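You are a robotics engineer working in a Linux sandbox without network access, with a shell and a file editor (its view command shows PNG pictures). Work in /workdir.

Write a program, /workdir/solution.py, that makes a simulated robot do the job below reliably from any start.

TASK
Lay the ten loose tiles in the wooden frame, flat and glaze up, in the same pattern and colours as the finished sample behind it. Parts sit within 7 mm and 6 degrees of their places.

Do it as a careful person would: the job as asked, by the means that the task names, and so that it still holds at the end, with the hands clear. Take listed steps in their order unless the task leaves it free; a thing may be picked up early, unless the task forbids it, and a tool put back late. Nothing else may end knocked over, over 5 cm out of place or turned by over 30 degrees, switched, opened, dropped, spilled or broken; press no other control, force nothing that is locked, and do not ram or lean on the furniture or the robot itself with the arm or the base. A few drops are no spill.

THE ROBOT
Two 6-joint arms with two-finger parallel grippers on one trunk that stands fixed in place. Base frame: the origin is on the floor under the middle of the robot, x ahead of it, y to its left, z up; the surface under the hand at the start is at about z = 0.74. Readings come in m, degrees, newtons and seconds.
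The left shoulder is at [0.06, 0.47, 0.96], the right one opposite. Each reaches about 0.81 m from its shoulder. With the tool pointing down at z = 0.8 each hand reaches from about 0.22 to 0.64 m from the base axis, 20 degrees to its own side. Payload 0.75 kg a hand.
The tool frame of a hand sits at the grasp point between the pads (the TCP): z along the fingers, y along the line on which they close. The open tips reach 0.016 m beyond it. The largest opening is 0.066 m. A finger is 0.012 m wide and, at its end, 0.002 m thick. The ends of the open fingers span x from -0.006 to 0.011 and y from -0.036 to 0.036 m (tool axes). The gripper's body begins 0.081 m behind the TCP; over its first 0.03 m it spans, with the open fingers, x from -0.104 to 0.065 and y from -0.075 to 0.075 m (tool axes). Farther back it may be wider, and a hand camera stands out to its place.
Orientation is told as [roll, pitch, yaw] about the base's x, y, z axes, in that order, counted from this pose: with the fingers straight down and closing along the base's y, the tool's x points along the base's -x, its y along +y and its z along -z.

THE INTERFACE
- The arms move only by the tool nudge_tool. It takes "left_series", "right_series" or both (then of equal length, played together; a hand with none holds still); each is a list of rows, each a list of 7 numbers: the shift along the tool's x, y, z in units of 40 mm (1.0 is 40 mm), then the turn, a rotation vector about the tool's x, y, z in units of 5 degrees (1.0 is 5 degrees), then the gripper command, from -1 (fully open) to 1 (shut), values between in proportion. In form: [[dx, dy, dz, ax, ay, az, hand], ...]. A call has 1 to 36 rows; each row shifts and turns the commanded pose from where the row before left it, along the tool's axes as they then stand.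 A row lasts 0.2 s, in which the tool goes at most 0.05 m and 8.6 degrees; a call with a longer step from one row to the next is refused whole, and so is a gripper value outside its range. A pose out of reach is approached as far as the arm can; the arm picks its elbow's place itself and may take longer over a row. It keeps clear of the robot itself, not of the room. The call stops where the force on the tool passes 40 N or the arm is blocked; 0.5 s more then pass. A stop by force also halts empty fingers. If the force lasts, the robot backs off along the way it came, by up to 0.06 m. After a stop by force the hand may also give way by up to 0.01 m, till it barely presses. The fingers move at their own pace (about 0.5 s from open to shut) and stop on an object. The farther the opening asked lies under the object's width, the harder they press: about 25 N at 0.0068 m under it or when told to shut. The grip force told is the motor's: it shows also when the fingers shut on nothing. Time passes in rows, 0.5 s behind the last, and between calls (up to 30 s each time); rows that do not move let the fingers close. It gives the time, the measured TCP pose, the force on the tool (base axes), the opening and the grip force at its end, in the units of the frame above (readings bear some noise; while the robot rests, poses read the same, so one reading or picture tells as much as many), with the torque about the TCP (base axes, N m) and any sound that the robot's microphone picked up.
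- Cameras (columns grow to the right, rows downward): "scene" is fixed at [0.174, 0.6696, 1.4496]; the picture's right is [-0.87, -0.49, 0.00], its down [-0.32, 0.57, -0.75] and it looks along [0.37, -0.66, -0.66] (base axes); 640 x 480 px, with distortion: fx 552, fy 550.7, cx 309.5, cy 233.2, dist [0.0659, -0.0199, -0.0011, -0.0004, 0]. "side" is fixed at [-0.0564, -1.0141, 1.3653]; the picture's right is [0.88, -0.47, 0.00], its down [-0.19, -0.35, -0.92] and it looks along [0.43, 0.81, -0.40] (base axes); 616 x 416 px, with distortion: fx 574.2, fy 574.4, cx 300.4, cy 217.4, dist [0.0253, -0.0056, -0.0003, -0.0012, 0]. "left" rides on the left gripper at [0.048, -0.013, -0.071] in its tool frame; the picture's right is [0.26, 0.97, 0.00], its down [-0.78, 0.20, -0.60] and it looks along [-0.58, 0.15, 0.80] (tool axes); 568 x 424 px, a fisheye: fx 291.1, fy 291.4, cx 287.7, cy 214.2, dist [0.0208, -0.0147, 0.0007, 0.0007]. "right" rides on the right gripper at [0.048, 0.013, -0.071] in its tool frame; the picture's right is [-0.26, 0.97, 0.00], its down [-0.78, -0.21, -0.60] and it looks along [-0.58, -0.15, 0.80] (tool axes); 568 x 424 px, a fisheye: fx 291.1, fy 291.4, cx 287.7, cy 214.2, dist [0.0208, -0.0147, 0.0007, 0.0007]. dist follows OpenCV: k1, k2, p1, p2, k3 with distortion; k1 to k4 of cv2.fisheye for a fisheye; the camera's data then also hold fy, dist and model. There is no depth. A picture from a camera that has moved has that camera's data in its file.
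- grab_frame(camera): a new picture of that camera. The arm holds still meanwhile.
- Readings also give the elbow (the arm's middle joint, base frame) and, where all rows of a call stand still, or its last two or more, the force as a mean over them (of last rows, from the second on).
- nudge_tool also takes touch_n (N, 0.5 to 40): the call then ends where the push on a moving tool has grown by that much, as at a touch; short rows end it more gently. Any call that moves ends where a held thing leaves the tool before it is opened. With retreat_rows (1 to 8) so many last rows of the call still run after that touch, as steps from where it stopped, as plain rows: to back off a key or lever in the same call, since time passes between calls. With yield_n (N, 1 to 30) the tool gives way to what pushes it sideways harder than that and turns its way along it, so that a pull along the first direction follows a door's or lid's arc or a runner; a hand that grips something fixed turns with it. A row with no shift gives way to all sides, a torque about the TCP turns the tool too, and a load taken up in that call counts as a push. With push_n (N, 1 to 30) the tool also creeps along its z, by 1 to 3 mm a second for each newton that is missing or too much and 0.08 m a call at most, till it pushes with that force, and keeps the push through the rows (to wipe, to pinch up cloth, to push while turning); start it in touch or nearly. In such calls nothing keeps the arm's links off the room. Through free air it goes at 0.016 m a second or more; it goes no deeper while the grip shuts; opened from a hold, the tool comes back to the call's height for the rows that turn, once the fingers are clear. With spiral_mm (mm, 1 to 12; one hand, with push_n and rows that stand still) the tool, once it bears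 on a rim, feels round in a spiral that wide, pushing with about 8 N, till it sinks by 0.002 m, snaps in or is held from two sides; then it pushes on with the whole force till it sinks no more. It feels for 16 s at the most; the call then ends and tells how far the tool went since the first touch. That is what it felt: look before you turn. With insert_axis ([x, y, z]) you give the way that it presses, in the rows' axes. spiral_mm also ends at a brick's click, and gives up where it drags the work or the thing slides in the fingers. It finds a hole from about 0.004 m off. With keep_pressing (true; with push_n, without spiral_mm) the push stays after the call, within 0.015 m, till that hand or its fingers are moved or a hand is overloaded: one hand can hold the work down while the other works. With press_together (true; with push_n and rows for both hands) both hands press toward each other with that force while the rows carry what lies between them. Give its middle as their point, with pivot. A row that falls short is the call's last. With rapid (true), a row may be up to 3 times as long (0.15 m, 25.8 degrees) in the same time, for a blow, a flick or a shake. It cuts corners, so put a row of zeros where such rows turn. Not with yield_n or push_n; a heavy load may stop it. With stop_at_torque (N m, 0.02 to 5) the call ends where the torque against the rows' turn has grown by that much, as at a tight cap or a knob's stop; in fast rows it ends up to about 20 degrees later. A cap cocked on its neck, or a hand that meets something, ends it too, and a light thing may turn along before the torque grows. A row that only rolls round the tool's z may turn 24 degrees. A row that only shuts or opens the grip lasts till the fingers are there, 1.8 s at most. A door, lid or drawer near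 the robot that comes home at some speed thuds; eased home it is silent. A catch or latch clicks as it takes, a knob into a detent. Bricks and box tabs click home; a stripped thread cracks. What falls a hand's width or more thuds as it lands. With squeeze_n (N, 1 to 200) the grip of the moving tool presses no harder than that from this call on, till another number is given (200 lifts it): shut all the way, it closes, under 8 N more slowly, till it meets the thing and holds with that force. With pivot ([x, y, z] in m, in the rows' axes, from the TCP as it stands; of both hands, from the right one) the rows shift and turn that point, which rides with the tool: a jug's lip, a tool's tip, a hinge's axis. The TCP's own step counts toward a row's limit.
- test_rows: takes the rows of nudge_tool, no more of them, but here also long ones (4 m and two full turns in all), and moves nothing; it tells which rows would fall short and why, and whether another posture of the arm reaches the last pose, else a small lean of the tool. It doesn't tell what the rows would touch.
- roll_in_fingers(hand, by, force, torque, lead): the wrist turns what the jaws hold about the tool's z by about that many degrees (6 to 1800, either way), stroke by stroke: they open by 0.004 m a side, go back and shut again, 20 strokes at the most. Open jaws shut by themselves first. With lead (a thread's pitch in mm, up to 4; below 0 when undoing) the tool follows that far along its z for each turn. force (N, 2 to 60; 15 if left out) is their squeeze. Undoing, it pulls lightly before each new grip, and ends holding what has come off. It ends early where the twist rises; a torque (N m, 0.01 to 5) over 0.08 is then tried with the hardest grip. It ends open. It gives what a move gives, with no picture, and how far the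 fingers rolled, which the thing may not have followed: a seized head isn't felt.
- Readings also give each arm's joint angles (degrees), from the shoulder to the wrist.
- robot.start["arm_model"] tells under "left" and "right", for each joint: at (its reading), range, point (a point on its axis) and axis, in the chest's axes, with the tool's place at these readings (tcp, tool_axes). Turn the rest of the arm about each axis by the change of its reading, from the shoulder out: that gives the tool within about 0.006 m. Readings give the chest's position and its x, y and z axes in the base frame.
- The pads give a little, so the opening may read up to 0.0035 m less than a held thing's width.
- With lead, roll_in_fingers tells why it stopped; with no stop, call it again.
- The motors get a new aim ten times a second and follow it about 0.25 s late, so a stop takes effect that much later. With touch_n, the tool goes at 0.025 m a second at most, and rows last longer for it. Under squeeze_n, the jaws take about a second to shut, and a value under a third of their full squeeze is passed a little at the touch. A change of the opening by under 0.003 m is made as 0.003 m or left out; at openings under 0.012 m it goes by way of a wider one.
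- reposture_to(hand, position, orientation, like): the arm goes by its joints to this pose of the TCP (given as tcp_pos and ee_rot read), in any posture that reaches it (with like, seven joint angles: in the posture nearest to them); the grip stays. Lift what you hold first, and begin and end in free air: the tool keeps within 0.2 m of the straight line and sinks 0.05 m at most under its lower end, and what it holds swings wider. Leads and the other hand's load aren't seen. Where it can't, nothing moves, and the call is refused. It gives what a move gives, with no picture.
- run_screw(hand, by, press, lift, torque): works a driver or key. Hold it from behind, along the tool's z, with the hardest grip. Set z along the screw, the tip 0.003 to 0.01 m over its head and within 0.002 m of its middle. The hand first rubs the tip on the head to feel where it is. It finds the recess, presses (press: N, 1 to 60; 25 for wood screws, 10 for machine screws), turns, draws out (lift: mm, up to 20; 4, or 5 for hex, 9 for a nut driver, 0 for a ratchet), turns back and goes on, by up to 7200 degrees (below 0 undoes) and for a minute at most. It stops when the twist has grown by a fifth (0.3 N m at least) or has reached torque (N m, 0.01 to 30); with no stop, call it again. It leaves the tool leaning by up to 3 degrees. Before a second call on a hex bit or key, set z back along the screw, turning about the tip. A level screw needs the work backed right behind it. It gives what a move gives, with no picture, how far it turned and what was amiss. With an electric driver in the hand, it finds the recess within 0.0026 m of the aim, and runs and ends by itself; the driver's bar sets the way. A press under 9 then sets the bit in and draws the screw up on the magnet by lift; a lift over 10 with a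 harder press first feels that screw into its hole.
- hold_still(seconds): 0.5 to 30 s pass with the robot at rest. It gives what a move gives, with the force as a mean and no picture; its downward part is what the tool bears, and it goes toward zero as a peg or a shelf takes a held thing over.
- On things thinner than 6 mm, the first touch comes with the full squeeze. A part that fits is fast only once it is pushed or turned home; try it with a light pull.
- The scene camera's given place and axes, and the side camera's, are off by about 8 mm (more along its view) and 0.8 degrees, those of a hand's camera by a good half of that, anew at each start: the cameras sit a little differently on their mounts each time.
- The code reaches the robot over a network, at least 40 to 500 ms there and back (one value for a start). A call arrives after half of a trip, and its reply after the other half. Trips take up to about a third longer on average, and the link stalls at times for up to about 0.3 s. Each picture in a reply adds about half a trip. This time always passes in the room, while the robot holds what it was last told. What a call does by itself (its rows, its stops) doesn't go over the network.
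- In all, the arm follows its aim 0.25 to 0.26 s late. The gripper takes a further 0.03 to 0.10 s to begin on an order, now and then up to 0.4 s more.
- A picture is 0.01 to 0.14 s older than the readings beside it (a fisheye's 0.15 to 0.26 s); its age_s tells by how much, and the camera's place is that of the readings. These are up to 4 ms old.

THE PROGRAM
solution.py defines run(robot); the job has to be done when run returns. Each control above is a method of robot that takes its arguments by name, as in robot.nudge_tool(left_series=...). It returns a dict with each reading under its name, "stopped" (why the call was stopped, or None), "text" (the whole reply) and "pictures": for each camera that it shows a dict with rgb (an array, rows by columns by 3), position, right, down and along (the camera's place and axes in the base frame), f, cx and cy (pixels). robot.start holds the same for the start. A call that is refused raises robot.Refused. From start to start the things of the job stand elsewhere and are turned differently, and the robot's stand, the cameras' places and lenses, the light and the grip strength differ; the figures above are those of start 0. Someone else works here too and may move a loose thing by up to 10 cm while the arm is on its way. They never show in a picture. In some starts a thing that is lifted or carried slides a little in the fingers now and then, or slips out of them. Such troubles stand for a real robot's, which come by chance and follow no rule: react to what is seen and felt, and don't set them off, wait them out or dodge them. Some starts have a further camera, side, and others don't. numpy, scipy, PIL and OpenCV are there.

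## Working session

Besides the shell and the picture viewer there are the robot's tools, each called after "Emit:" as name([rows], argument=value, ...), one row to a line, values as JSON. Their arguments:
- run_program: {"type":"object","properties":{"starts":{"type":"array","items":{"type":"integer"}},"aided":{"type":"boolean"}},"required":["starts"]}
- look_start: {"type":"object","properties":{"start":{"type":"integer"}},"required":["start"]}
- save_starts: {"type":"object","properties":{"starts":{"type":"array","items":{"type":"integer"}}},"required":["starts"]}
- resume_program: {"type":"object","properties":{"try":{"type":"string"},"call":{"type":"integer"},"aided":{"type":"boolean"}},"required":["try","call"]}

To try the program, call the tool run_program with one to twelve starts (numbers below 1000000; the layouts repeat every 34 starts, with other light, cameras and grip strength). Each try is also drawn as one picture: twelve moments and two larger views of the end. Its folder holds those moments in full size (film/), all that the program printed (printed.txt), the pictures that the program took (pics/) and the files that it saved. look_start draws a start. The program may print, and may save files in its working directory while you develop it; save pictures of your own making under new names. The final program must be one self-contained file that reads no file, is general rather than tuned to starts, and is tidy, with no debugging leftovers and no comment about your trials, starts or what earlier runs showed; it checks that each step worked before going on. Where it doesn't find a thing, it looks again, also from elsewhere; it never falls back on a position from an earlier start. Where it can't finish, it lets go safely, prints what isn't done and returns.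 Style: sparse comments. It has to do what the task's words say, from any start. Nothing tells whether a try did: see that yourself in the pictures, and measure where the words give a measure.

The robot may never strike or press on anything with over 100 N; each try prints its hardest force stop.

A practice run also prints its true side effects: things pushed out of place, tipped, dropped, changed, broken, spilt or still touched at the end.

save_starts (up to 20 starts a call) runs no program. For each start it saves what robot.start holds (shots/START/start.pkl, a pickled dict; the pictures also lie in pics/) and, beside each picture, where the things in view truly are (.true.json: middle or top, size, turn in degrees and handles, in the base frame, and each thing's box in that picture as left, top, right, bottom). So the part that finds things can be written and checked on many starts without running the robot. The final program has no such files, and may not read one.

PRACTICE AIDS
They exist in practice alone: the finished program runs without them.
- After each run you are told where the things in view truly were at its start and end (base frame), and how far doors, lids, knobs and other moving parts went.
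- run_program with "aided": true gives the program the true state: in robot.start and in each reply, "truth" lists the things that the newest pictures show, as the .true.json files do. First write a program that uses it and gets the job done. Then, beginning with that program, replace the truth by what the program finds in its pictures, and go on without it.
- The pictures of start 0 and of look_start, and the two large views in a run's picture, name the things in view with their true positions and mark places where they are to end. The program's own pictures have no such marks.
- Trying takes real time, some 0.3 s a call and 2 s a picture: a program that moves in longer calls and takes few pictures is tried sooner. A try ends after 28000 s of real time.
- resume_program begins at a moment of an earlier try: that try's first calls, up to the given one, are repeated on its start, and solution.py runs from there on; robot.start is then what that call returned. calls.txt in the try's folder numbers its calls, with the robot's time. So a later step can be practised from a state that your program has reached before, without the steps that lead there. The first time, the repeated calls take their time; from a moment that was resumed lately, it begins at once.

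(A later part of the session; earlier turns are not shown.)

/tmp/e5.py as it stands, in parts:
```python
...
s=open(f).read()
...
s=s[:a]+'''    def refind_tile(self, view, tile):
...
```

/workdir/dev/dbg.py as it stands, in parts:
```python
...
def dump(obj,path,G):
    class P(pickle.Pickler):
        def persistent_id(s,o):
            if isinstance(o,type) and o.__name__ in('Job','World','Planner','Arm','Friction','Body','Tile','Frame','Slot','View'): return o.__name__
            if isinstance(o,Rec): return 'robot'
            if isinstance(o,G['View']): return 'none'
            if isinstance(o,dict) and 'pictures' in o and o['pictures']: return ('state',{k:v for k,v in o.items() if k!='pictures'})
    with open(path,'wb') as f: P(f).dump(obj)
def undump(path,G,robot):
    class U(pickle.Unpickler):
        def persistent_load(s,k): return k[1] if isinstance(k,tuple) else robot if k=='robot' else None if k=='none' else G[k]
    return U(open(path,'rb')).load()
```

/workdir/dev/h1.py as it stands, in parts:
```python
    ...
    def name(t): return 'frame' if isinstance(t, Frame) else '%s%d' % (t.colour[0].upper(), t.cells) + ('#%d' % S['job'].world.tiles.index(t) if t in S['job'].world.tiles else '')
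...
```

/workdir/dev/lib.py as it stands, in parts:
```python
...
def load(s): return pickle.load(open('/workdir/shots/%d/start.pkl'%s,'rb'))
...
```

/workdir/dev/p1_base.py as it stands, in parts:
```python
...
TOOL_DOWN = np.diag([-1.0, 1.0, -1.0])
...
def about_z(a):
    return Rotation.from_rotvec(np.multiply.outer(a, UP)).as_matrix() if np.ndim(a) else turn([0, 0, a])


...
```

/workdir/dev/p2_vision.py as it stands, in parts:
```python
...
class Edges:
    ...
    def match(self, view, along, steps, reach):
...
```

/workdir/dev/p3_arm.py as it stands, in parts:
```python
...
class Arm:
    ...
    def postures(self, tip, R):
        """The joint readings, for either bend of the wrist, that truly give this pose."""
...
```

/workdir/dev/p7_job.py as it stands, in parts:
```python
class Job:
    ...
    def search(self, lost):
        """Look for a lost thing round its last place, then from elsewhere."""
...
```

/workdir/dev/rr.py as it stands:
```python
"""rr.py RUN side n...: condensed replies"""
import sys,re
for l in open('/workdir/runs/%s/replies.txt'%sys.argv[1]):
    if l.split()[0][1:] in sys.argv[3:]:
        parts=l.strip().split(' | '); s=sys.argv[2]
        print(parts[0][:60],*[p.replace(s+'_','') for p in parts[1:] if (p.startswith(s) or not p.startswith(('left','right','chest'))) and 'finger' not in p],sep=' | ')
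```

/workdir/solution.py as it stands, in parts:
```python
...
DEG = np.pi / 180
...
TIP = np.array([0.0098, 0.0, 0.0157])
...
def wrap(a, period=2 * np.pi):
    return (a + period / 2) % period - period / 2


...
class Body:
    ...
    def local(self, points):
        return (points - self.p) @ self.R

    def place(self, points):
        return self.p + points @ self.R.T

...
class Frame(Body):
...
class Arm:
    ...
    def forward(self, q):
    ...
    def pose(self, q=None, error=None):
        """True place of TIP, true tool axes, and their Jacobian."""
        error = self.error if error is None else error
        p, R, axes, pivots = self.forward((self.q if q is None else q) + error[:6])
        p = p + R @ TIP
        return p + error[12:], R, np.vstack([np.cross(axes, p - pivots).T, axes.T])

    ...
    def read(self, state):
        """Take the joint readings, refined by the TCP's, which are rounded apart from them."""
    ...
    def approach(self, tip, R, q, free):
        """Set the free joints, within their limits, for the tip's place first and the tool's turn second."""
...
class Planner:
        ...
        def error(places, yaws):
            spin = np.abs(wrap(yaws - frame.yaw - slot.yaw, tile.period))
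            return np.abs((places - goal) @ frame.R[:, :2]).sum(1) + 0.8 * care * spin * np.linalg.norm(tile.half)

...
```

```bash
cd /workdir/dev && cat dbg.py | head -80; grep -n "SURVEY\|err " /workdir/runs/022_start59/log.txt | head; sed -n 1,200p p5_world.py
```

```text
import numpy as np, cv2, pickle
class Rec:
    """logs calls"""
    def __init__(s,robot): s._r=robot; s.start=robot.start; s.Refused=robot.Refused; s.truth=robot.start.get('truth'); s.f=open('log.txt','w'); s.n=0; s.clock=0; s.g=open('replies.txt','w')
    def __getattr__(s,k):
        if k.startswith('__'): raise AttributeError(k)
        fn=getattr(s._r,k)
        def call(**a):
            r=s.last=fn(**a); s.n+=1
            print('#%d'%s.n,k,{x:(len(y) if 'series' in x else y) for x,y in a.items()},'' if k=='grab_frame' else r.get('text','').replace('\n',' | '),file=s.g,flush=True)
            if r.get('truth'): s.truth=r['truth']
            if r.get('clock'): s.clock=r['clock']
            if r.get('stopped'): s.log('STOP',r['stopped'])
            for l in r.get('text','').split('\n'):
                if 'sound' in l.lower() or 'heard' in l.lower(): s.log('SOUND',l)
            return r
        return call
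    def __getstate__(s): return {}
    def log(s,*a):
        print('[%d %.0fs]'%(s.n,s.clock),*[np.round(x.astype(float),1 if np.abs(x).max()>30 else 2).tolist() if isinstance(x,np.ndarray) else (round(float(x),2) if isinstance(x,(float,np.floating)) else x) for x in a],file=s.f,flush=True)
def overlay(view,e,name,k=1):
    im=cv2.resize(view.rgb.astype(np.uint8),None,fx=k,fy=k,interpolation=cv2.INTER_CUBIC)
    if e is not None and e.count:
        for p,f in zip(e.px,e.fit):
            cv2.circle(im,tuple(int(round(v*8)) for v in((p+.5)*k-.5)),10,(0,255,0) if f>0.3 else(255,0,0),-1,cv2.LINE_AA,3)
    if name: cv2.imwrite(name,im[:,:,::-1],[cv2.IMWRITE_JPEG_QUALITY,85])
    return im

def dump(obj,path,G):
    class P(pickle.Pickler):
        def persistent_id(s,o):
            if isinstance(o,type) and o.__name__ in('Job','World','Planner','Arm','Friction','Body','Tile','Frame','Slot','View'): return o.__name__
            if isinstance(o,Rec): return 'robot'
            if isinstance(o,G['View']): return 'none'
            if isinstance(o,dict) and 'pictures' in o and o['pictures']: return ('state',{k:v for k,v in o.items() if k!='pictures'})
    with open(path,'wb') as f: P(f).dump(obj)
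def undump(path,G,robot):
    class U(pickle.Unpickler):
        def persistent_load(s,k): return k[1] if isinstance(k,tuple) else robot if k=='robot' else None if k=='none' else G[k]
    return U(open(path,'rb')).load()
14:[18 46s] SURVEY frame [605.6, -4.7, 764.0] -0.06 readings 3 
25:[18 46s] left err [0.57, 0.05, -0.31, -1.11, -2.02, -0.21] [-2.6, 0.3, 8.68] [-0.06, -0.34, 0.04] [2.41, -14.88, 1.11]
26:[18 46s] right err [-0.02, 0.35, -0.44, 1.12, 5.24, -0.85] [-3.45, -6.34, 5.54] [-0.06, 0.23, -0.01] [27.33, -20.51, 2.99]
class World:
    """What the pictures have shown of the frame, the tiles and the sample."""

    def __init__(self, frame):
        self.frame, self.tiles, self.sighted, self.readings = frame, [], [], []
        self.board = Body([frame.p[0] + 0.01, frame.p[1], BOARD_Z - BOARD_HALF[2]], frame.yaw, [(np.zeros(3), BOARD_HALF, "wood")])
        table = (UP * TABLE_Z, np.eye(3), 2 * LEVEL)
        easel = (np.r_[frame.p[:2] + [0.25, 0], SAMPLE_Z], turn([0, -SAMPLE_SLOPE, 0]), np.array([0.18, 0.2, 0.003]))
        self.furniture = [table, easel] + self.board.boxes()

    @property
    def bodies(self):
        return [self.frame] + [tile for tile in self.tiles if tile.found]

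    def boxes(self, without=None):
        return self.furniture + [box for body in self.bodies if body is not without for box in body.boxes()]

    def walls(self, without, level):
        """The boxes that stand above that level."""
        return [box for box in self.boxes(without) if box[0][2] + box[2][2] > level + 0.003]

    def level(self, p):
        """Height of what a tile with this middle would lie on."""
        framed = (np.abs(self.frame.local(p)[..., :2]) < FRAME_IN).all(-1)
        aboard = (np.abs(self.board.local(p)[..., :2]) < BOARD_HALF[:2]).all(-1)
        return np.where(framed, FLOOR_Z, np.where(aboard, BOARD_Z, TABLE_Z))

    def lay(self, tile):
        level = self.level(tile.p)
        tile.p, tile.R, tile.flat = tile.p * LEVEL + UP * (level + THICK / 2), about_z(tile.yaw), True
        tile.carrier = self.frame if level == FLOOR_Z else None

    def refit(self, view, tile, shift=0.007, spin=6 * DEG, also=None):
        """Seek a tile near its place, lying flat or else propped on something; keep a pose only if it fits."""
        bodies = self.bodies if tile in self.bodies else self.bodies + [tile]
        before, rating = (tile.p, tile.R, tile.flat), (tile.fit, tile.shown)
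        reach = int(np.clip(2.2 * shift * view.f[0] / np.linalg.norm(tile.p - view.p), 6, 60))
        best = 0.0, before, rating
        for flat in (True, False):
            tile.p, tile.R, tile.flat = before
            if flat or tile.flat:
                self.lay(tile)
            if not flat and tile.flat:
                tile.p, tile.flat = tile.p + UP * 0.004, False
            root = flat_root(shift, spin) if flat else np.diag([shift, shift, 0.004, 8 * DEG, 8 * DEG, spin])
            edges = align(view, bodies, [tile], {tile: root}, ((reach, 50 if flat else 150), (max(reach // 4, 4), 10), (3, 1)), also)
            if edges:
                score = edges.rate(tile) - self.oddness(tile)
                if score > max(best[0], 0.42) and tile.shown >= 3 and tile.fit > 0.3:
                    best = score, (tile.p, tile.R, flat), (tile.fit, tile.shown)
            if best[0] > 0.72 and not also:
                break
        (tile.p, tile.R, tile.flat), (tile.fit, tile.shown) = best[1:]
        if tile.flat or not self.raised(tile):
            self.lay(tile)
        return best[0]

    def oddness(self, tile):
        """How much speaks against a tile's pose: cutting into a wall, hovering, or being propped at all."""
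        level = self.level(tile.p)
        if tile.flat:
            return 40 * np.clip(-clearance(tile.place(tile.rim) - UP * 0.02, self.walls(tile, level)) - 0.003, 0, 0.003)
        low = tile.place(tile.corners)[:, 2].min() - level
        hover = max(abs(self.support(tile)) - 0.003, min(low - 0.0015, 0.006 - low), 0)
        return 0.08 + 40 * hover + 0.1 * (not self.raised(tile))

    def refit_held(self, view, tile, grip, across):
        """Let a held tile slide and swing between the pads if that fits clearly better; gives the root of its pose covariance."""
        axes = np.array([np.cross(across, tile.R[:, 2]), across, tile.R[:, 2]]).T
        twists = np.block([[axes, np.cross(axes.T, tile.p - grip).T], [np.zeros((3, 3)), axes]])
        still = twists * [0.0012, 0.0007, 0.001, DEG, 1.5 * DEG, DEG]
        moved = twists * [0.003, 0.001, 0.002, DEG, 3.5 * DEG, DEG]
        p, R, options = tile.p, tile.R, []
        changes = itertools.product([moved], np.linspace(-0.012, 0.012, 5), (-6 * DEG, 0, 6 * DEG))
        for root, slide, swing in [(still, 0, 0), *changes]:
            Q = turn(across * swing)
            tile.p, tile.R = grip + Q @ (p + axes[:, 0] * slide - grip), Q @ R
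            edges = align(view, self.bodies, [tile], {tile: root}, ((8 if root is still else 20, 30), (6, 5), (3, 1)))
            options.append(((edges.fit.mean() if edges else 0) - 0.08 * (root is moved) - 5 * abs(slide), tile.p, tile.R))
        _, tile.p, tile.R = max(options, key=lambda option: option[0])
        return still

    def raised(self, tile):
        """Whether a corner of a tile is high enough to rest on a rail or on another tile."""
        return tile.place(tile.corners)[:, 2].max() > self.level(tile.p) + THICK + 0.0048

    def support(self, tile):
        """How far a tile's underside hovers over the things beneath it."""
        return clearance(tile.place(tile.rim * 0.97 - UP * THICK / 2), self.boxes(tile))

    def observe(self, view, root, loose, held=None):
        """Fit the view and all bodies together, those in loose less bound to their places; None if that fails."""
        bodies = self.bodies
        before = [(body.p, body.R) for body in bodies]
        free = {view: root}
        for body in bodies:
            slack = 0.0025 if body in loose else 0.0006
            spin = slack / (0.2 if body is self.frame else 0.07)
            free[body] = held[1] if held and body is held[0] else flat_root(slack, spin) if body.flat else full_root(slack, spin)
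        edges = align(view, bodies, bodies, free, ((16, 20), (5, 1), (3, 1)) if view.fisheye else ((4, 1), (3, 1)))
        for body in bodies:
            body.fit, body.shown = 0.0, 0
            if edges:
                edges.rate(body)
        if edges and edges.fit.mean() > 0.35:
            for tile in bodies[1:]:
                if not (tile.flat or tile.carrier is view or self.raised(tile)):
                    self.lay(tile)
            return edges
        for body, pose in zip(bodies, before):
            body.p, body.R = pose
        return None

    def review(self, view):
        """Seek those bodies anew that should show well and do not; one that is missed twice is lost."""
        for body in self.bodies:
            way = view.p - body.p
            plain = body.shown >= 6 and way[2] > 0.35 * np.linalg.norm(way) and body.carrier is not view
            if plain and body.fit < 0.25 and not (self.refind_frame(view) if body is self.frame else self.refit(view, body)):
                body.missed += 1
                body.found = body.missed < 2
            elif plain:
                body.missed = 0

    def refind_frame(self, view):
        """Seek the frame round its last place; the tiles in it are taken to have gone with it."""
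        seen, frame = frame_in(view, self.frame.p, 0.14), self.frame
        if seen is None or seen.fit < 0.5:
            return False
        Q = seen.R @ frame.R.T
        for tile in self.tiles:
            if tile.carrier is frame:
                tile.p, tile.R = seen.p + Q @ (tile.p - frame.p), Q @ tile.R
        frame.p, frame.R, frame.found, frame.missed = seen.p, seen.R, True, 0
        return True

    def refind_tile(self, view, tile):
        """Seek a lost tile at its last place, and else all over the board."""
        if self.refit(view, tile) > 0.6 and not self.taken(view, tile):
            tile.found, tile.missed = True, 0
            return
        for seen in self.discover(view, np.array([BOARD_Z, FLOOR_Z - 0.005, FLOOR_Z, FLOOR_Z + 0.008]) + THICK):
            lost = [tile for tile in self.tiles if not tile.found and tile.cells == seen.cells and seen.colour in (tile.colour, "white")]
            if lost:
                min(lost, key=lambda tile: np.linalg.norm(tile.p - seen.p) + (tile.colour != seen.colour)).become(seen)

    def take_stock(self, view):
        """Let a view vote for the loose tiles that it shows, and note their colours and the sample's."""
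        self.tiles = []
        for seen in self.discover(view, [BOARD_Z + THICK]):
            self.tiles.append(seen)
            same = next((tile for tile in self.sighted if tile.cells == seen.cells and np.linalg.norm(tile.p - seen.p) < 0.02), None)
            if same is None:
                self.sighted.append(seen)
            else:
                same.votes += seen.votes
                same.become(same if same.found else seen)
                same.paint(seen.hues)
        self.tiles = []
        for tile in sorted(self.sighted, key=lambda tile: -tile.votes):
            if tile.found and len(self.tiles) < TILES and not self.overlaps(tile):
                self.tiles.append(tile)
        if (wood := wood_tone(view, self.bodies, self.frame)) is not None:
            for tile in self.tiles:
                if tile.fit > 0.45:
                    tile.paint(tile_hues(view, self.bodies, tile, wood)[0])
            if reading := read_sample(view, self.frame, wood):
                self.readings.append(reading)

    def discover(self, view, heights):
        """Yield the unknown tiles that show with their tops at these heights, the clearest first."""
        wood, options = wood_tone(view, self.bodies, self.frame), []
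        for height in heights if wood is not None else []:
            for score, p, yaw, cells in tile_spots(view, self.board, height):
                tile = Tile(p - UP * THICK / 2, yaw, "white", cells)
                if self.taken(view, tile):
                    continue
                top = tile_hues(view, self.bodies + [tile], tile, wood)[1]
                if top is None or np.linalg.norm(top[1:] - wood[1:]) < 0.1 and top[0] < wood[0] + 0.15:
                    continue
                tile.paint(hues_of(top[1:] - wood[1:] + WOOD))
                tile.flat = abs(self.level(p) + THICK - height) < 0.002
                fit = self.refit(view, tile, 0.004, 4 * DEG)
                tile.paint(tile_hues(view, self.bodies + [tile], tile, wood)[0])
                if fit > 0.62 - 0.2 * score and (tile.colour != "white" or top[0] > wood[0] - 0.15):
                    tile.votes = fit + score - 0.8
                    options.append(tile)
        for tile in sorted(options, key=lambda tile: -tile.votes - tile.flat):
            if not self.taken(view, tile):
                yield tile

    def overlaps(self, tile):
        inner = tile.place(tile.rim * 0.6 + UP * 0.002)
        return any((np.abs(other.local(inner)) < other.half + UP * 0.002).all(1).any() for other in self.bodies[1:])

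    def taken(self, view, tile):
        """Whether a known tile already fills this one's place, or accounts for it in the picture."""
        rays = tile.place(tile.rim * 0.6 + UP * 0.002) - view.p
        who = cast(view.p, rays / np.linalg.norm(rays, axis=1)[:, None], self.bodies)[1]
        return self.overlaps(tile) or any(i and body.fit > 0.4 and (who == i).mean() > 0.7 for i, body in enumerate(self.bodies))
```

```bash
cd /workdir/dev && cat lib.py | head -40; cat > tmp_e.py <<'E'
import sys,glob,pickle,re,os
sys.path.insert(0,'/workdir/dev')
G={}
exec(open('/workdir/solution.py').read(),G); globals().update({k:v for k,v in G.items() if not k.startswith('__')})
from dbg import undump
def truth(run):
    for f in sorted(glob.glob('/workdir/runs/%s/p*.pkl'%run))[:12]:
        fr=pickle.load(open(f,'rb'))[2]
        if fr: return fr
def trueq(arm,tip,R):
    e=arm.error; hi=arm.high
    arm.error=np.zeros(15); arm.high=hi+np.array([0,20,0,0,0,0])*DEG
    q=arm.approach(tip,R,arm.q,list(range(6)))
    arm.error=e; arm.high=hi
    return q
run=sys.argv[1]
fr=truth(run); print(fr)
for f in sorted(glob.glob('/workdir/runs/%s/l*.pkl'%run)):
    j=undump(f,G,None)[0]
    if j.arm.q[1]>63*DEG and int(f[-7:-4])<420:
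        F=Frame(fr['centre'],wrap(fr['yaw']*DEG,np.pi/2)); W=j.world.frame
        p,R,_=j.arm.pose(); tip=F.place(W.local(p)); R=F.R@W.R.T@R
        a=j.arm; rd=a.forward(a.q); 
        tcp=tip-R@TIP
        print(f[-7:-4],a.name[0],np.round(a.q[:3]/DEG,1),'true',np.round(trueq(a,tip,R)[:3]/DEG,1),'lag %.1f'%((a.q-a.command)[1]/DEG),'F %.0f'%np.linalg.norm(a.state[a.name+'_ft_force']),'dTCP',np.round((tcp-rd[0])*1e3,1))
E
python3 tmp_e.py 022_start59
```

```text
import pickle,json,time,os,sys
for f in('p1_base.py','p2_vision.py','p3_arm.py','p4_find.py','p5_world.py','p6_plan.py','p7_job.py'):
    if os.path.exists('/workdir/dev/'+f): exec(compile(open('/workdir/dev/'+f).read(),f,'exec'))
from dbg import overlay
np.set_printoptions(precision=2,suppress=True,linewidth=200)
COLS=['green','blue','white','white','green','white','green','yellow','blue','yellow']
def load(s): return pickle.load(open('/workdir/shots/%d/start.pkl'%s,'rb'))
def true_world(s):
    best=None
    for c in('scene','side','left','right'):
        f='/workdir/shots/%d/pics/000_%s.true.json'%(s,c)
        if not os.path.exists(f): continue
        T=json.load(open(f))['things']; t=[x for x in T if x['name'] in('oblong tile','square tile')]; fr=[x for x in T if x['name']=='wooden frame']
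        if len(t)==10 and fr: return [Tile(x['centre'],x['yaw']*DEG,c,1+(x['size'][0]>0.07)) for x,c in zip(t,COLS)],Frame(fr[0]['centre'],0)
    return None
def restore(path):
    from dbg import undump
    return undump(path,globals(),None)
def restore_old(path):
    d=pickle.load(open(path,'rb')); s=int(path.split('_start')[1].split('/')[0])
    st=load(s if os.path.exists('/workdir/shots/%d'%s) else 0)
    class Rb: start=st
    job=Job(Rb); fr=Frame(d['frame']['p'],0); fr.R=d['frame']['R']; w=job.world=World(Frame(d['board']['p']-[0.01,0,0],bearing(d['board']['R'][:,0]))); w.frame=fr
    for t in d['tiles']:
        T=Tile(t['p'],0,t['colour'],t['cells']); T.R,T.flat,T.found=t['R'],t['flat'],t['found']; T.carrier=fr if T.flat and w.level(T.p)==FLOOR_Z else None; w.tiles.append(T)
    for a in job.arms:
        a.error,a.q=d['arms'][a.name]['error'],d['arms'][a.name]['q']; a.command=a.q; a.aim=a.forward(a.q)[:2]
        if a.name==d['arm']: job.arm=a
    pl=job.plan=Planner.__new__(Planner); pl.world,pl.arms,pl.arm,pl.rng,pl.slots=w,job.arms,job.arm,np.random.default_rng(0),[]
    for x in d['slots']:
        S=Slot(x['cells'],x['colour']); S.tile,S.done,S.tries,S.widened=w.tiles[x['tile']],x['done'],x['tries'],x['widened']; pl.slots.append(S)
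    return job,pl.slots[d['slot']]
{'name': 'wooden frame', 'centre': [0.595, 0.01, 0.761], 'size': [0.244, 0.244, 0.019], 'yaw': -90.0, 'tilt': 0, 'foot_top_z': [0.752, 0.771]}
031 l [41.1 64.8 41.1] true [42.1 62.4 45.6] lag -0.1 F 12 dTCP [-7.1 -9.3  5.7]
035 l [41.1 67.2 39.5] true [42.1 64.9 44. ] lag 2.4 F 14 dTCP [ -7.1 -10.2   5.3]
037 l [41.1 68.5 38.5] true [42.2 66.1 43.2] lag 0.3 F 13 dTCP [ -7.4 -10.5   5.3]
040 l [40.4 69.3 37. ] true [41.4 66.7 42.2] lag 0.3 F 3 dTCP [ -7.5 -10.5   5.3]
043 l [40.3 65.1 40.1] true [41.3 62.7 44.8] lag 2.5 F 15 dTCP [ -7.6 -10.7   5.3]
062 l [14.8 64.9 44. ] true [15.3 62.6 48.6] lag 0.3 F 2 dTCP [-1.6 -3.6  5.9]
119 l [15.9 63.8 46.3] true [16.3 61.  51.7] lag 2.4 F 14 dTCP [-3.  -2.1  6.1]
130 l [ 4.3 68.8 41.1] true [ 4.6 65.4 47.8] lag 0.2 F 10 dTCP [-4.   2.3 -1.2]
183 l [29.5 64.1 48.4] true [30.4 61.8 52.9] lag 0.1 F 8 dTCP [-4.2 -2.5 -1. ]
188 l [48.2 64.7 40.9] true [49.4 62.4 45.2] lag -0.1 F 11 dTCP [ -8.8 -11.3   5.5]
192 l [48.1 66.5 41.1] true [49.2 64.4 45.2] lag 2.6 F 4 dTCP [ -8.6 -10.3   4.7]
195 l [48.1 66.6 40.9] true [49.3 64.6 44.8] lag 2.8 F 17 dTCP [ -8.5 -10.5   4.9]
198 l [48.1 67.2 41.1] true [49.3 65.3 45. ] lag 0.6 F 4 dTCP [ -8.4 -10.5   4.8]
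201 l [47.2 67.7 39.5] true [48.4 65.6 43.6] lag 0.5 F 12 dTCP [ -8.4 -10.3   4.8]
204 l [47.2 63.6 42.4] true [48.4 61.8 45.9] lag 2.2 F 16 dTCP [ -8.1 -10.5   4.9]
231 r [51.  65.  40.4] true [49.6 68.  34.2] lag 0.2 F 13 dTCP [19.3 13.8  3.6]
235 r [50.8 68.2 37.8] true [49.3 71.9 29.9] lag -0.4 F 17 dTCP [21.4 13.6  4.1]
238 r [50.8 68.1 37.5] true [49.3 72.  29.3] lag -0.7 F 11 dTCP [21.5 13.8  4.3]
241 r [50.8 68.3 37.7] true [49.3 72.1 29.6] lag -2.5 F 14 dTCP [21.2 13.6  4.3]
243 r [50.8 68.3 38.3] true [49.2 72.  30.3] lag -2.8 F 16 dTCP [21.2 13.8  4.4]
246 r [50.8 65.  40.9] true [49.3 68.5 33.5] lag 2.3 F 14 dTCP [21.7 14.   4.4]
291 r [44.7 65.3 39.2] true [43.2 68.3 33. ] lag 0.4 F 12 dTCP [  8.1 -17.9  -8.1]
295 r [44.7 67.3 40.1] true [43.  70.1 34.1] lag 0.6 F 2 dTCP [ 10.6 -20.6  -6. ]
298 r [44.7 67.6 38.7] true [43.  70.5 32.7] lag 0.8 F 7 dTCP [ 10.7 -20.9  -6.5]
301 r [44.8 67.3 39.2] true [43.1 70.1 33.3] lag 3.0 F 12 dTCP [ 10.6 -20.7  -6.5]
304 r [44.9 67.5 38.3] true [43.2 70.5 32.1] lag 0.3 F 18 dTCP [ 10.8 -20.7  -7.1]
307 r [44.8 67.5 38. ] true [43.2 70.5 31.8] lag -0.8 F 24 dTCP [ 10.6 -20.5  -7. ]
310 r [44.7 67.1 39.4] true [43.  69.9 33.5] lag 2.2 F 16 dTCP [ 10.5 -20.6  -6.6]
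313 r [44.3 67.6 38.3] true [42.7 70.7 31.9] lag -0.7 F 14 dTCP [ 10.6 -20.4  -7.2]
316 r [44.5 67.6 38.6] true [42.8 70.5 32.5] lag -1.6 F 27 dTCP [ 10.4 -20.5  -6.8]
319 r [44.5 64.5 41.1] true [42.8 67.1 35.7] lag 2.5 F 7 dTCP [ 10.6 -20.5  -6.5]
347 r [ 6.4 65.1 38.6] true [ 5.9 76.3 16. ] lag -0.0 F 5 dTCP [3.2 0.  0.2]
382 r [ 8.  63.6 40.1] true [ 7.2 75.4 16. ] lag 0.8 F 3 dTCP [ 1.1 -2.5  0.9]
388 r [ 8.5 64.9 40.2] true [ 7.6 75.6 18.2] lag -4.1 F 9 dTCP [ 0.7 -2.8  0.8]
398 r [ 6.8 65.  43.7] true [ 6.  71.7 29.6] lag -4.4 F 10 dTCP [ 0.5 -2.1  2.8]
408 r [ 8.5 65.4 40.2] true [ 7.6 72.4 25.6] lag -4.5 F 12 dTCP [-1.1 -3.9  1.4]
418 r [ 8.5 65.4 40.2] true [ 7.6 72.  26.3] lag -5.1 F 15 dTCP [-1.4 -4.3  1.5]
```

```bash
cd /workdir/dev && cat > tmp_e.py <<'E'
import sys,glob,pickle,re,os
sys.path.insert(0,'/workdir/dev')
G={}
exec(open('/workdir/solution.py').read(),G); globals().update({k:v for k,v in G.items() if not k.startswith('__')})
from dbg import undump
np.set_printoptions(precision=1,suppress=True,linewidth=200)
def truth(run):
    for f in sorted(glob.glob('/workdir/runs/%s/p*.pkl'%run))[:12]:
        fr=pickle.load(open(f,'rb'))[2]
        if fr: return fr
seen={}
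for d in sorted(glob.glob('/workdir/runs/0[12]*_start*')):
    run=d.split('/')[-1]
    S=sorted(glob.glob(d+'/s[0-9]*.pkl'))
    if len(S)<10: continue
    fr=truth(run)
    if not fr: continue
    try: j0=undump(S[0],G,None)[0]; j=undump(S[-1],G,None)[0]
    except Exception as e: continue
    if len(j.arms[0].error)!=15: continue
    seen[run.split('start')[1]]=(run,fr,j0,j)
out=[]
for k,(run,fr,j0,j) in seen.items():
    F=Frame(fr['centre'],wrap(fr['yaw']*DEG,np.pi/2))
    out.append((run,F.p,F.yaw,[(jj.world.frame.p,jj.world.frame.yaw,[a.error for a in jj.arms]) for jj in (j0,j)]))
    W=j.world.frame; c=W.p-F.p
    print(run,'c',c[:2]*1e3,'yaw %.1f'%((W.yaw-F.yaw)/DEG),*['| %s %s %s'%(a.name[0],a.error[:6]/DEG,(a.error[12:]-c)*1e3) for a in j.arms])
pickle.dump(out,open('shift.pkl','wb'))
E
python3 tmp_e.py
```

```text
015_start1 c [11.4  1.7] yaw 0.1 | l [ 0.2  0.4 -0.   0.8 -0.8  1.4] [-1.5  4.3  5.6] | r [ 0.9  0.4  0.3 -5.4  0.7 -3.2] [-4.2 11.1  4.8]
015_start14 c [12.1  5.5] yaw 0.6 | l [-0.2  0.3 -0.5  0.4 -2.5 -0.9] [-10.9  -3.2   3.3] | r [ 0.4  0.6  0.  -1.7 -1.9 -1.5] [-6.2 -0.7  6.3]
015_start5 c [13.4 -6.6] yaw -0.8 | l [ 1.9  1.  -0.9 -4.   1.9 -4.4] [11.   5.1  6.4] | r [ 0.4  1.3 -1.4 -4.1 -2.1 -4. ] [-18.9  10.9   5.7]
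016_start10 c [-3.5 17.7] yaw 0.6 | l [-1.6  0.7 -0.5  2.   0.2  1.5] [-7.  -5.9  6.1] | r [ 1.3  0.6 -0.8 -2.3 -1.6  0.9] [-3.3 -4.1  3.7]
016_start11 c [ 3.9 -5.6] yaw 0.4 | l [ 0.9  0.7 -1.  -1.6  0.7  2.8] [ 1.4 -3.   3.1] | r [-0.5  0.2  0.1  0.9 -1.4  1.7] [-5.8 -1.2  4.9]
016_start13 c [15.3 -8.1] yaw 0.7 | l [-1.5 -0.2  0.4  1.9 -0.7 -3.4] [-10.4  -7.6   3.9] | r [ 1.9  0.4 -0.5 -3.8  1.9 -1. ] [ 7.8 -5.4  2.9]
016_start2 c [ 2.9 -0.9] yaw 0.5 | l [ 0.   0.  -0.2 -0.7  0.6  1.1] [-2.7 -4.6  3.5] | r [ 0.4  0.3  0.1 -0.5 -3.1 -1. ] [-9.6 -2.3  4.4]
016_start24 c [-9.2 -1.9] yaw 0.7 | l [-0.3  0.2  0.2  2.3  0.5  0.6] [1.5 1.4 5.9] | r [-1.2 -0.1  0.   2.5  0.3 -3. ] [-12.    0.4   2.3]
016_start3 c [-4.8 -6.3] yaw -0.2 | l [ 1.3  0.7 -0.6 -2.7 -0.6  1.3] [0.  2.  4.3] | r [-2.   0.1  0.3  3.9  1.2 -2.5] [-0.2  3.3  4.2]
016_start4 c [-3.6 -2.4] yaw 0.4 | l [ 0.4  0.6 -0.2 -3.3  1.2  2.1] [ 1.  -6.7  5.6] | r [-0.7 -0.2  0.1  2.2  1.5 -1.3] [ 6.6 -2.3  2.1]
016_start8 c [-4.4  1.1] yaw -0.4 | l [-0.5  0.4 -0.6  2.1  1.6 -1.7] [ 3.4 -0.1  4.5] | r [ 1.   0.3 -0.6 -4.6 -2.4 -2.6] [-16.2   4.8   1.9]
017_start12 c [  2.8 -15. ] yaw -0.2 | l [-0.8  0.5 -0.7  2.5  0.1 -1.2] [-3.9  2.9  4.3] | r [ 0.1 -0.  -0.3  0.1 -3.5 -2.7] [-16.   -2.7   0.9]
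017_start15 c [ 5.1 -2.7] yaw 0.6 | l [ 0.4  1.  -1.  -3.   1.   1.1] [-5.4 -4.7  5.9] | r [ 0.7  0.2 -0.  -1.9 -1.7  0.5] [-5.6 -1.1  3.2]
017_start16 c [ 6.9 -1.9] yaw 0.1 | l [-0.7  0.6 -0.2  0.7 -1.6  1.2] [-7.7 -2.3  6.1] | r [-0.1 -0.1  0.1  0.7 -0.1  3.1] [ 0.9 -3.   1.4]
017_start17 c [ 8.6 11.9] yaw 0.8 | l [ 0.8  1.1 -0.8 -5.1  0.8  0.5] [-2.3 -9.2  5.6] | r [ 0.7  0.5 -0.4 -1.7 -1.3 -3.3] [-1.2 -2.3  4.3]
017_start18 c [ -3.9 -22.4] yaw -0.9 | l [ 0.6  0.3 -0.2 -1.5  0.5  1.2] [2.2 3.  3.7] | r [ 0.2  0.4 -0.5 -1.8  2.  -1.3] [1.3 5.3 2.7]
017_start19 c [-0.6 -8.3] yaw -0.4 | l [-0.   0.7 -0.2  0.7 -2.3 -2.4] [-5.1  3.9  6.8] | r [-0.3  0.1 -0.  -0.3 -1.2  4.5] [-6.6  3.4  3.4]
017_start20 c [7.8 2.5] yaw 0.7 | l [-0.6  0.8  0.2 -0.3 -1.7  0.4] [-6.8 -4.2  7.9] | r [-1.6 -0.6  0.2  6.9 -1.2 -0. ] [  0.4 -10.6   0.7]
017_start21 c [11.4 -4.1] yaw 1.1 | l [-0.7  1.  -0.5 -1.3  0.8  1.8] [-5.3 -7.4  7.1] | r [ 1.   0.4 -0.4 -0.6 -1.4  1.2] [-0.3 -6.6  2.6]
017_start22 c [  5.3 -13.2] yaw -0.1 | l [ 0.3  0.6 -0.3 -1.6 -1.9  6.8] [-6.5 -1.8  5.9] | r [ 0.2  0.4 -0.5 -1.   1.6  1.1] [2.5 0.1 1.8]
017_start23 c [-1.2 -8.7] yaw -0.3 | l [ 0.1  0.5 -0.4  0.8 -0.8  4.1] [-0.5  5.3  5.7] | r [-0.6  0.  -0.1  0.9  0.2  0.5] [-3.4  2.3  1.9]
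017_start25 c [ 0.8 -6.6] yaw 0.1 | l [ 0.4  0.3 -0.3 -1.2 -1.9 -0.4] [-9.  -1.1  3.1] | r [ 0.4  0.2 -0.1  1.3  5.2 -1.1] [20.9 -8.5  2.5]
017_start26 c [ 1.3 18.6] yaw 0.2 | l [ 0.4  1.2 -0.7 -1.4  1.9  2.9] [4.5 0.4 6.8] | r [ 0.6  0.4 -0.4 -2.3 -1.5 -4.9] [-10.3   0.6   2.4]
018_start27 c [-9.2 -5.7] yaw -1.5 | l [ 1.   0.4 -0.3 -0.2  1.1 -2.6] [11.6  8.8  6. ] | r [-2.4  0.4 -0.2  2.7 -3.4 -1.5] [-23.1   8.2   5.1]
018_start28 c [ 2.6 -7.6] yaw -0.6 | l [ 1.2  0.6 -0.4 -4.6 -1.7  3.3] [-4.7 -1.   5.1] | r [-0.6  0.4 -0.5  0.7  1.5 -1.2] [1.2 2.9 2.1]
020_start29 c [-7.   9.1] yaw 0.0 | l [-0.2  0.8 -0.9 -0.4 -0.9 -2.1] [-7.1 -1.1  4. ] | r [ 0.3  0.4 -0.3 -1.7 -1.5  3.1] [-4.7  1.4  3.2]
020_start31 c [15.4  8.3] yaw 0.1 | l [ 0.1  0.9 -0.7 -1.2 -1.4  3.3] [-7.8 -0.4  6. ] | r [ 0.7  0.7 -0.6 -3.1  1.4 -0.3] [0.8 2.9 2.8]
020_start32 c [-2.5  4.5] yaw 0.6 | l [ 0.4  0.7 -0.2 -2.5  0.3 -3.3] [-0.9 -4.   4.9] | r [-0.5  0.4 -0.8  1.   0.5 -0.4] [-2.9 -2.   1.2]
022_start30 c [ 2.6 10.6] yaw -0.1 | l [-0.8  0.3 -0.1  1.8  2.  -0.9] [ 6.1 -0.8  4.2] | r [ 2.3  0.4 -0.1 -6.4 -0.4  2.3] [-0.   1.   3.2]
022_start34 c [6.5 8.6] yaw 0.5 | l [-1.3  0.4 -0.3  2.3 -0.3  0.5] [-6.2 -2.9  5.4] | r [ 1.8  0.7 -0.7 -4.8 -0.  -6. ] [0.9 0.5 2.2]
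022_start35 c [-3.2  0.2] yaw 0.4 | l [-0.6  0.4 -0.1  0.5 -0.7  1.8] [-4.9 -2.8  5.1] | r [ 1.9  0.7 -0.3 -5.4  0.6 -2.4] [6.  0.1 4.8]
022_start36 c [-4.4 -2.9] yaw -0.1 | l [ 0.4  0.  -0.2 -0.8  0.6  1.8] [ 2.2 -0.1  2.4] | r [ 0.1  0.5 -0.2 -1.  -3.1 -0.8] [-10.5   0.6   5.3]
022_start37 c [ 0.7 -0.9] yaw -0.3 | l [ 1.1  0.9 -1.  -2.8 -0.5  1.1] [-2.  -0.7  4.8] | r [-1.9  0.2  0.   3.9  1.  -2.6] [ 0.7 -0.3  4.7]
022_start38 c [4.9 6.8] yaw -0.5 | l [ 1.1  0.9 -0.5 -3.1  1.3  1.7] [ 5.  -1.4  6.3] | r [-1.  -0.1  0.1  2.2  1.  -1.5] [1.3 0.4 2.6]
022_start39 c [-7.6  1.9] yaw -0.1 | l [ 0.7  1.  -0.7 -3.5  1.9 -4.7] [ 0.2 -4.5  5.3] | r [ 1.1  1.1 -1.  -4.2 -2.3 -3.4] [-14.    3.2   4.5]
022_start42 c [-4.8 -8.5] yaw -0.3 | l [-0.3  0.6 -0.7  1.9  1.4 -1.8] [5.2 4.8 4.4] | r [ 1.   0.6 -0.8 -4.6 -2.7 -2.5] [-16.7   6.1   2. ]
022_start43 c [11.6 -3.7] yaw 0.0 | l [-0.9  0.  -0.   2.8  0.3 -1.1] [0.9 4.2 3.3] | r [-0.3 -0.  -0.   0.6 -0.6 -5. ] [-4.   1.2  1.4]
022_start48 c [8.3 5.5] yaw 0.6 | l [-0.9  0.5 -0.6  0.3 -2.6 -0.8] [-16.3  -6.8   4.3] | r [ 1.2  0.7 -0.3 -2.  -1.9 -0.9] [-0.9 -5.7  6.6]
022_start58 c [-4.2 -2.1] yaw -0.5 | l [-0.7  0.5 -0.2  2.3  0.5  0.5] [4.3 5.4 6.1] | r [-0.8 -0.2 -0.2  2.4  0.3 -2.3] [-1.8  1.1  0.1]
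022_start59 c [ 10.5 -14.7] yaw 0.1 | l [ 0.3  0.9 -1.1 -1.1 -2.1 -0.3] [-10.9  -1.9   4.4] | r [-0.4 -0.3  0.8  0.3  4.6 -0.8] [14.5 -4.1  3.7]
```

```bash
cd /workdir/dev && cat > tmp_v.py <<'E'
from lib import *
np.set_printoptions(precision=1,suppress=True,linewidth=200)
D=pickle.load(open('shift.pkl','rb'))
class Rb: start=load(0)
arms=Job(Rb).arms
for which in (0,1):
  for name,(x,y,z) in dict(start=(0.3,0.1,1.05),mid=(0.45,0.1,0.82),mid2=(0.4,0.25,0.85),far=(0.55,0.2,0.8),near=(0.3,0.3,0.85)).items():
    E=[];C=[]
    qs=[]
    for a in arms:
        a.error=np.zeros(15); qs.append(a.postures(np.array([x,y*a.side,z]),TOOL_DOWN)[0])
    for run,Fp,Fy,J in D:
        p,yaw,errs=J[which]; e=[]
        for a,q,err in zip(arms,qs,errs):
            tip,R,_=a.pose(q,err); tcp=tip-R@TIP
            t=Fp+about_z(Fy-yaw)@(tcp-p)
            e.append((t-a.forward(q)[0])*1e3)
        E.append(e); 
        m=np.mean([ (lambda tip,R,_: tip-R@TIP)(*a.pose(q,err))-a.forward(q)[0] for a,q,err in zip(arms,qs,errs)],0)
        C.append(np.r_[m[:2],(p-Fp)[:2]]*1e3)
    E=np.array(E);C=np.array(C)
    print(which,name,'mean',E.mean(0).ravel(),'sd',E.std(0).ravel(),'c resid mean',(C[:,:2]-C[:,2:]).mean(0),'sd',(C[:,:2]-C[:,2:]).std(0),'max',np.abs(C[:,:2]-C[:,2:]).max(0),'c sd',C[:,2:].std(0))
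E
python3 tmp_v.py
```

```text
0 start mean [ 0.  -1.4  2.9 -0.1 -0.7  2.9] sd [3.  4.  0.6 3.6 6.3 0.7] c resid mean [ 0.  -0.8] sd [2.2 4.9] max [ 5.5 13.9] c sd [7.3 8.5]
0 mid mean [-0.4 -0.9  2.5 -0.3 -0.2  2.6] sd [1.5 3.4 0.7 1.8 5.5 0.8] c resid mean [-0.4 -0.5] sd [1.  4.1] max [ 3.2 11.4] c sd [7.3 8.5]
0 mid2 mean [-0.2 -0.8  2.8  0.7 -0.6  2.7] sd [1.3 2.7 0.5 1.4 4.2 0.6] c resid mean [ 0.3 -0.6] sd [0.9 3.3] max [2.3 9.4] c sd [7.3 8.5]
0 far mean [-0.6 -0.6  2.4 -0.1 -0.4  2.5] sd [0.8 2.6 0.7 0.9 4.1 0.9] c resid mean [-0.3 -0.5] sd [0.6 3. ] max [1.7 8.3] c sd [7.3 8.5]
0 near mean [-0.  -0.9  3.1  1.  -0.9  2.9] sd [1.7 3.  0.6 1.9 4.3 0.6] c resid mean [ 0.5 -0.7] sd [1.2 3.7] max [ 3.3 10.3] c sd [7.3 8.5]
1 start mean [ 0.7 -2.   3.  -0.7  1.8  2.5] sd [3.4 3.9 0.9 4.1 6.8 0.9] c resid mean [ 0.1 -0.4] sd [2.7 5.2] max [ 8.3 15.7] c sd [6.9 8.6]
1 mid mean [-0.2 -0.7  1.9 -1.2  0.8  1.9] sd [1.8 3.5 1.2 2.7 5.8 1.3] c resid mean [-0.6 -0.1] sd [1.8 4.3] max [ 7.4 13.8] c sd [6.9 8.6]
1 mid2 mean [ 0.6 -0.8  3.  -0.9  0.7  2.4] sd [2.1 2.9 0.8 3.2 4.6 0.9] c resid mean [-0.  -0.2] sd [1.9 3.6] max [ 8. 12.] c sd [6.9 8.6]
1 far mean [-0.4 -0.2  1.7 -1.4  0.   1.8] sd [1.5 2.9 1.3 2.6 4.3 1.4] c resid mean [-0.8 -0.1] sd [1.6 3.3] max [ 7.4 10.6] c sd [6.9 8.6]
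1 near mean [ 0.9 -1.   3.9 -0.8  1.   2.8] sd [2.6 3.  0.6 3.7 4.9 0.8] c resid mean [ 0.1 -0.3] sd [2.1 4. ] max [ 8.4 12.5] c sd [6.9 8.6]
```

```bash
cd /workdir/dev && python3 rr.py 022_start59 right 386 387 389 390 391 392 393 | cut -c1-520; grep -c "" /workdir/runs/022_start59/replies.txt; python3 - <<'E'
import glob,re,collections
C=collections.Counter()
for f in glob.glob('/workdir/runs/02[02]_start*/replies.txt'):
    for l in open(f):
        for p in l.strip().split(' | ')[1:]:
            if not re.match(r'(left|right|chest|clock)',p): C[re.sub(r'[-\d.]+','#',p)[:230]]+=1
        m=re.search(r'\} (.*?) \|',l)
        if m: C['H '+re.sub(r'[-\d.]+','#',m.group(1))[:230]]+=1
for k,v in C.most_common(30): print(v,k)
E
```

```text
#386 nudge_tool {'right_series': 4} clock: 551.9 | tcp_pos: [0.6796, -0.2555, 0.8022] | ee_rot: [-7.6, -41.6, 84.3] | ft_force: [-36.1, -5.5, 13.2] | torque: [-0.04, 0.1, 0.09] | joint angles: [8.5, 65.5, 0.0, 39.9, 43.5, 61.6, -90.0] | elbow: [0.3539, -0.426, 1.03] | right joints allow a turn about the tool's z of: [260.0, -80.0] | stops so far: 1, the hardest at 40 N
#387 nudge_tool {'right_series': 6} clock: 554.3 | tcp_pos: [0.6808, -0.2547, 0.8086] | ee_rot: [-8.5, -41.9, 85.0] | ft_force: [-8.6, -1.6, 1.3] | torque: [0.06, -0.13, -0.14] | joint angles: [8.5, 64.9, 0.0, 40.2, 43.8, 61.5, -90.4] | elbow: [0.3542, -0.426, 1.0329] | right joints allow a turn about the tool's z of: [260.0, -80.0] | stops so far: 1, the hardest at 40 N
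#389 nudge_tool {'right_series': 6} clock: 556.7 | tcp_pos: [0.684, -0.2546, 0.859] | ee_rot: [-12.7, -42.6, 88.1] | ft_force: [15.7, 2.5, -2.7] | torque: [-0.08, 0.14, 0.11] | joint angles: [8.4, 59.2, 0.0, 42.4, 43.7, 61.8, -90.4] | elbow: [0.3449, -0.4281, 1.063] | right joints allow a turn about the tool's z of: [260.0, -80.0] | stops so far: 1, the hardest at 40 N
#390 grab_frame {'camera': 'right'}
#391 nudge_tool {'right_series': 5} clock: 559.0 | tcp_pos: [0.6793, -0.2576, 0.856] | ee_rot: [-10.2, -47.2, 86.7] | ft_force: [1.0, 0.7, 1.3] | torque: [-0.11, -0.02, -0.1] | joint angles: [7.0, 59.4, 0.0, 44.4, 49.6, 62.9, -93.7] | elbow: [0.3458, -0.4351, 1.0612] | right joints allow a turn about the tool's z of: [270.0, -80.0] | stops so far: 1, the hardest at 40 N
#392 grab_frame {'camera': 'right'}
#393 nudge_tool {'right_series': 8} clock: 561.9 | tcp_pos: [0.6798, -0.2587, 0.82] | ee_rot: [-9.9, -47.3, 86.2] | ft_force: [-10.1, -0.6, 1.6] | torque: [-0.11, -0.1, -0.06] | joint angles: [6.9, 62.8, 0.0, 44.8, 51.2, 60.6, -96.8] | elbow: [0.3519, -0.435, 1.0442] | right joints allow a turn about the tool's z of: [270.0, -70.0] | stops so far: 1, the hardest at 40 N
627
5200 H clock: #
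198 stops so far: #, the hardest at # N
3 stopped in row # (left hand): the held thing left the tool; the commanded pose is now the measured one
1 stopped in row # (right hand): the force on the tool passed its limit at # N (the readings are from after the stop); the commanded pose is now the measured one
1 stopped in row # (right hand): the held thing left the tool; the commanded pose is now the measured one
```

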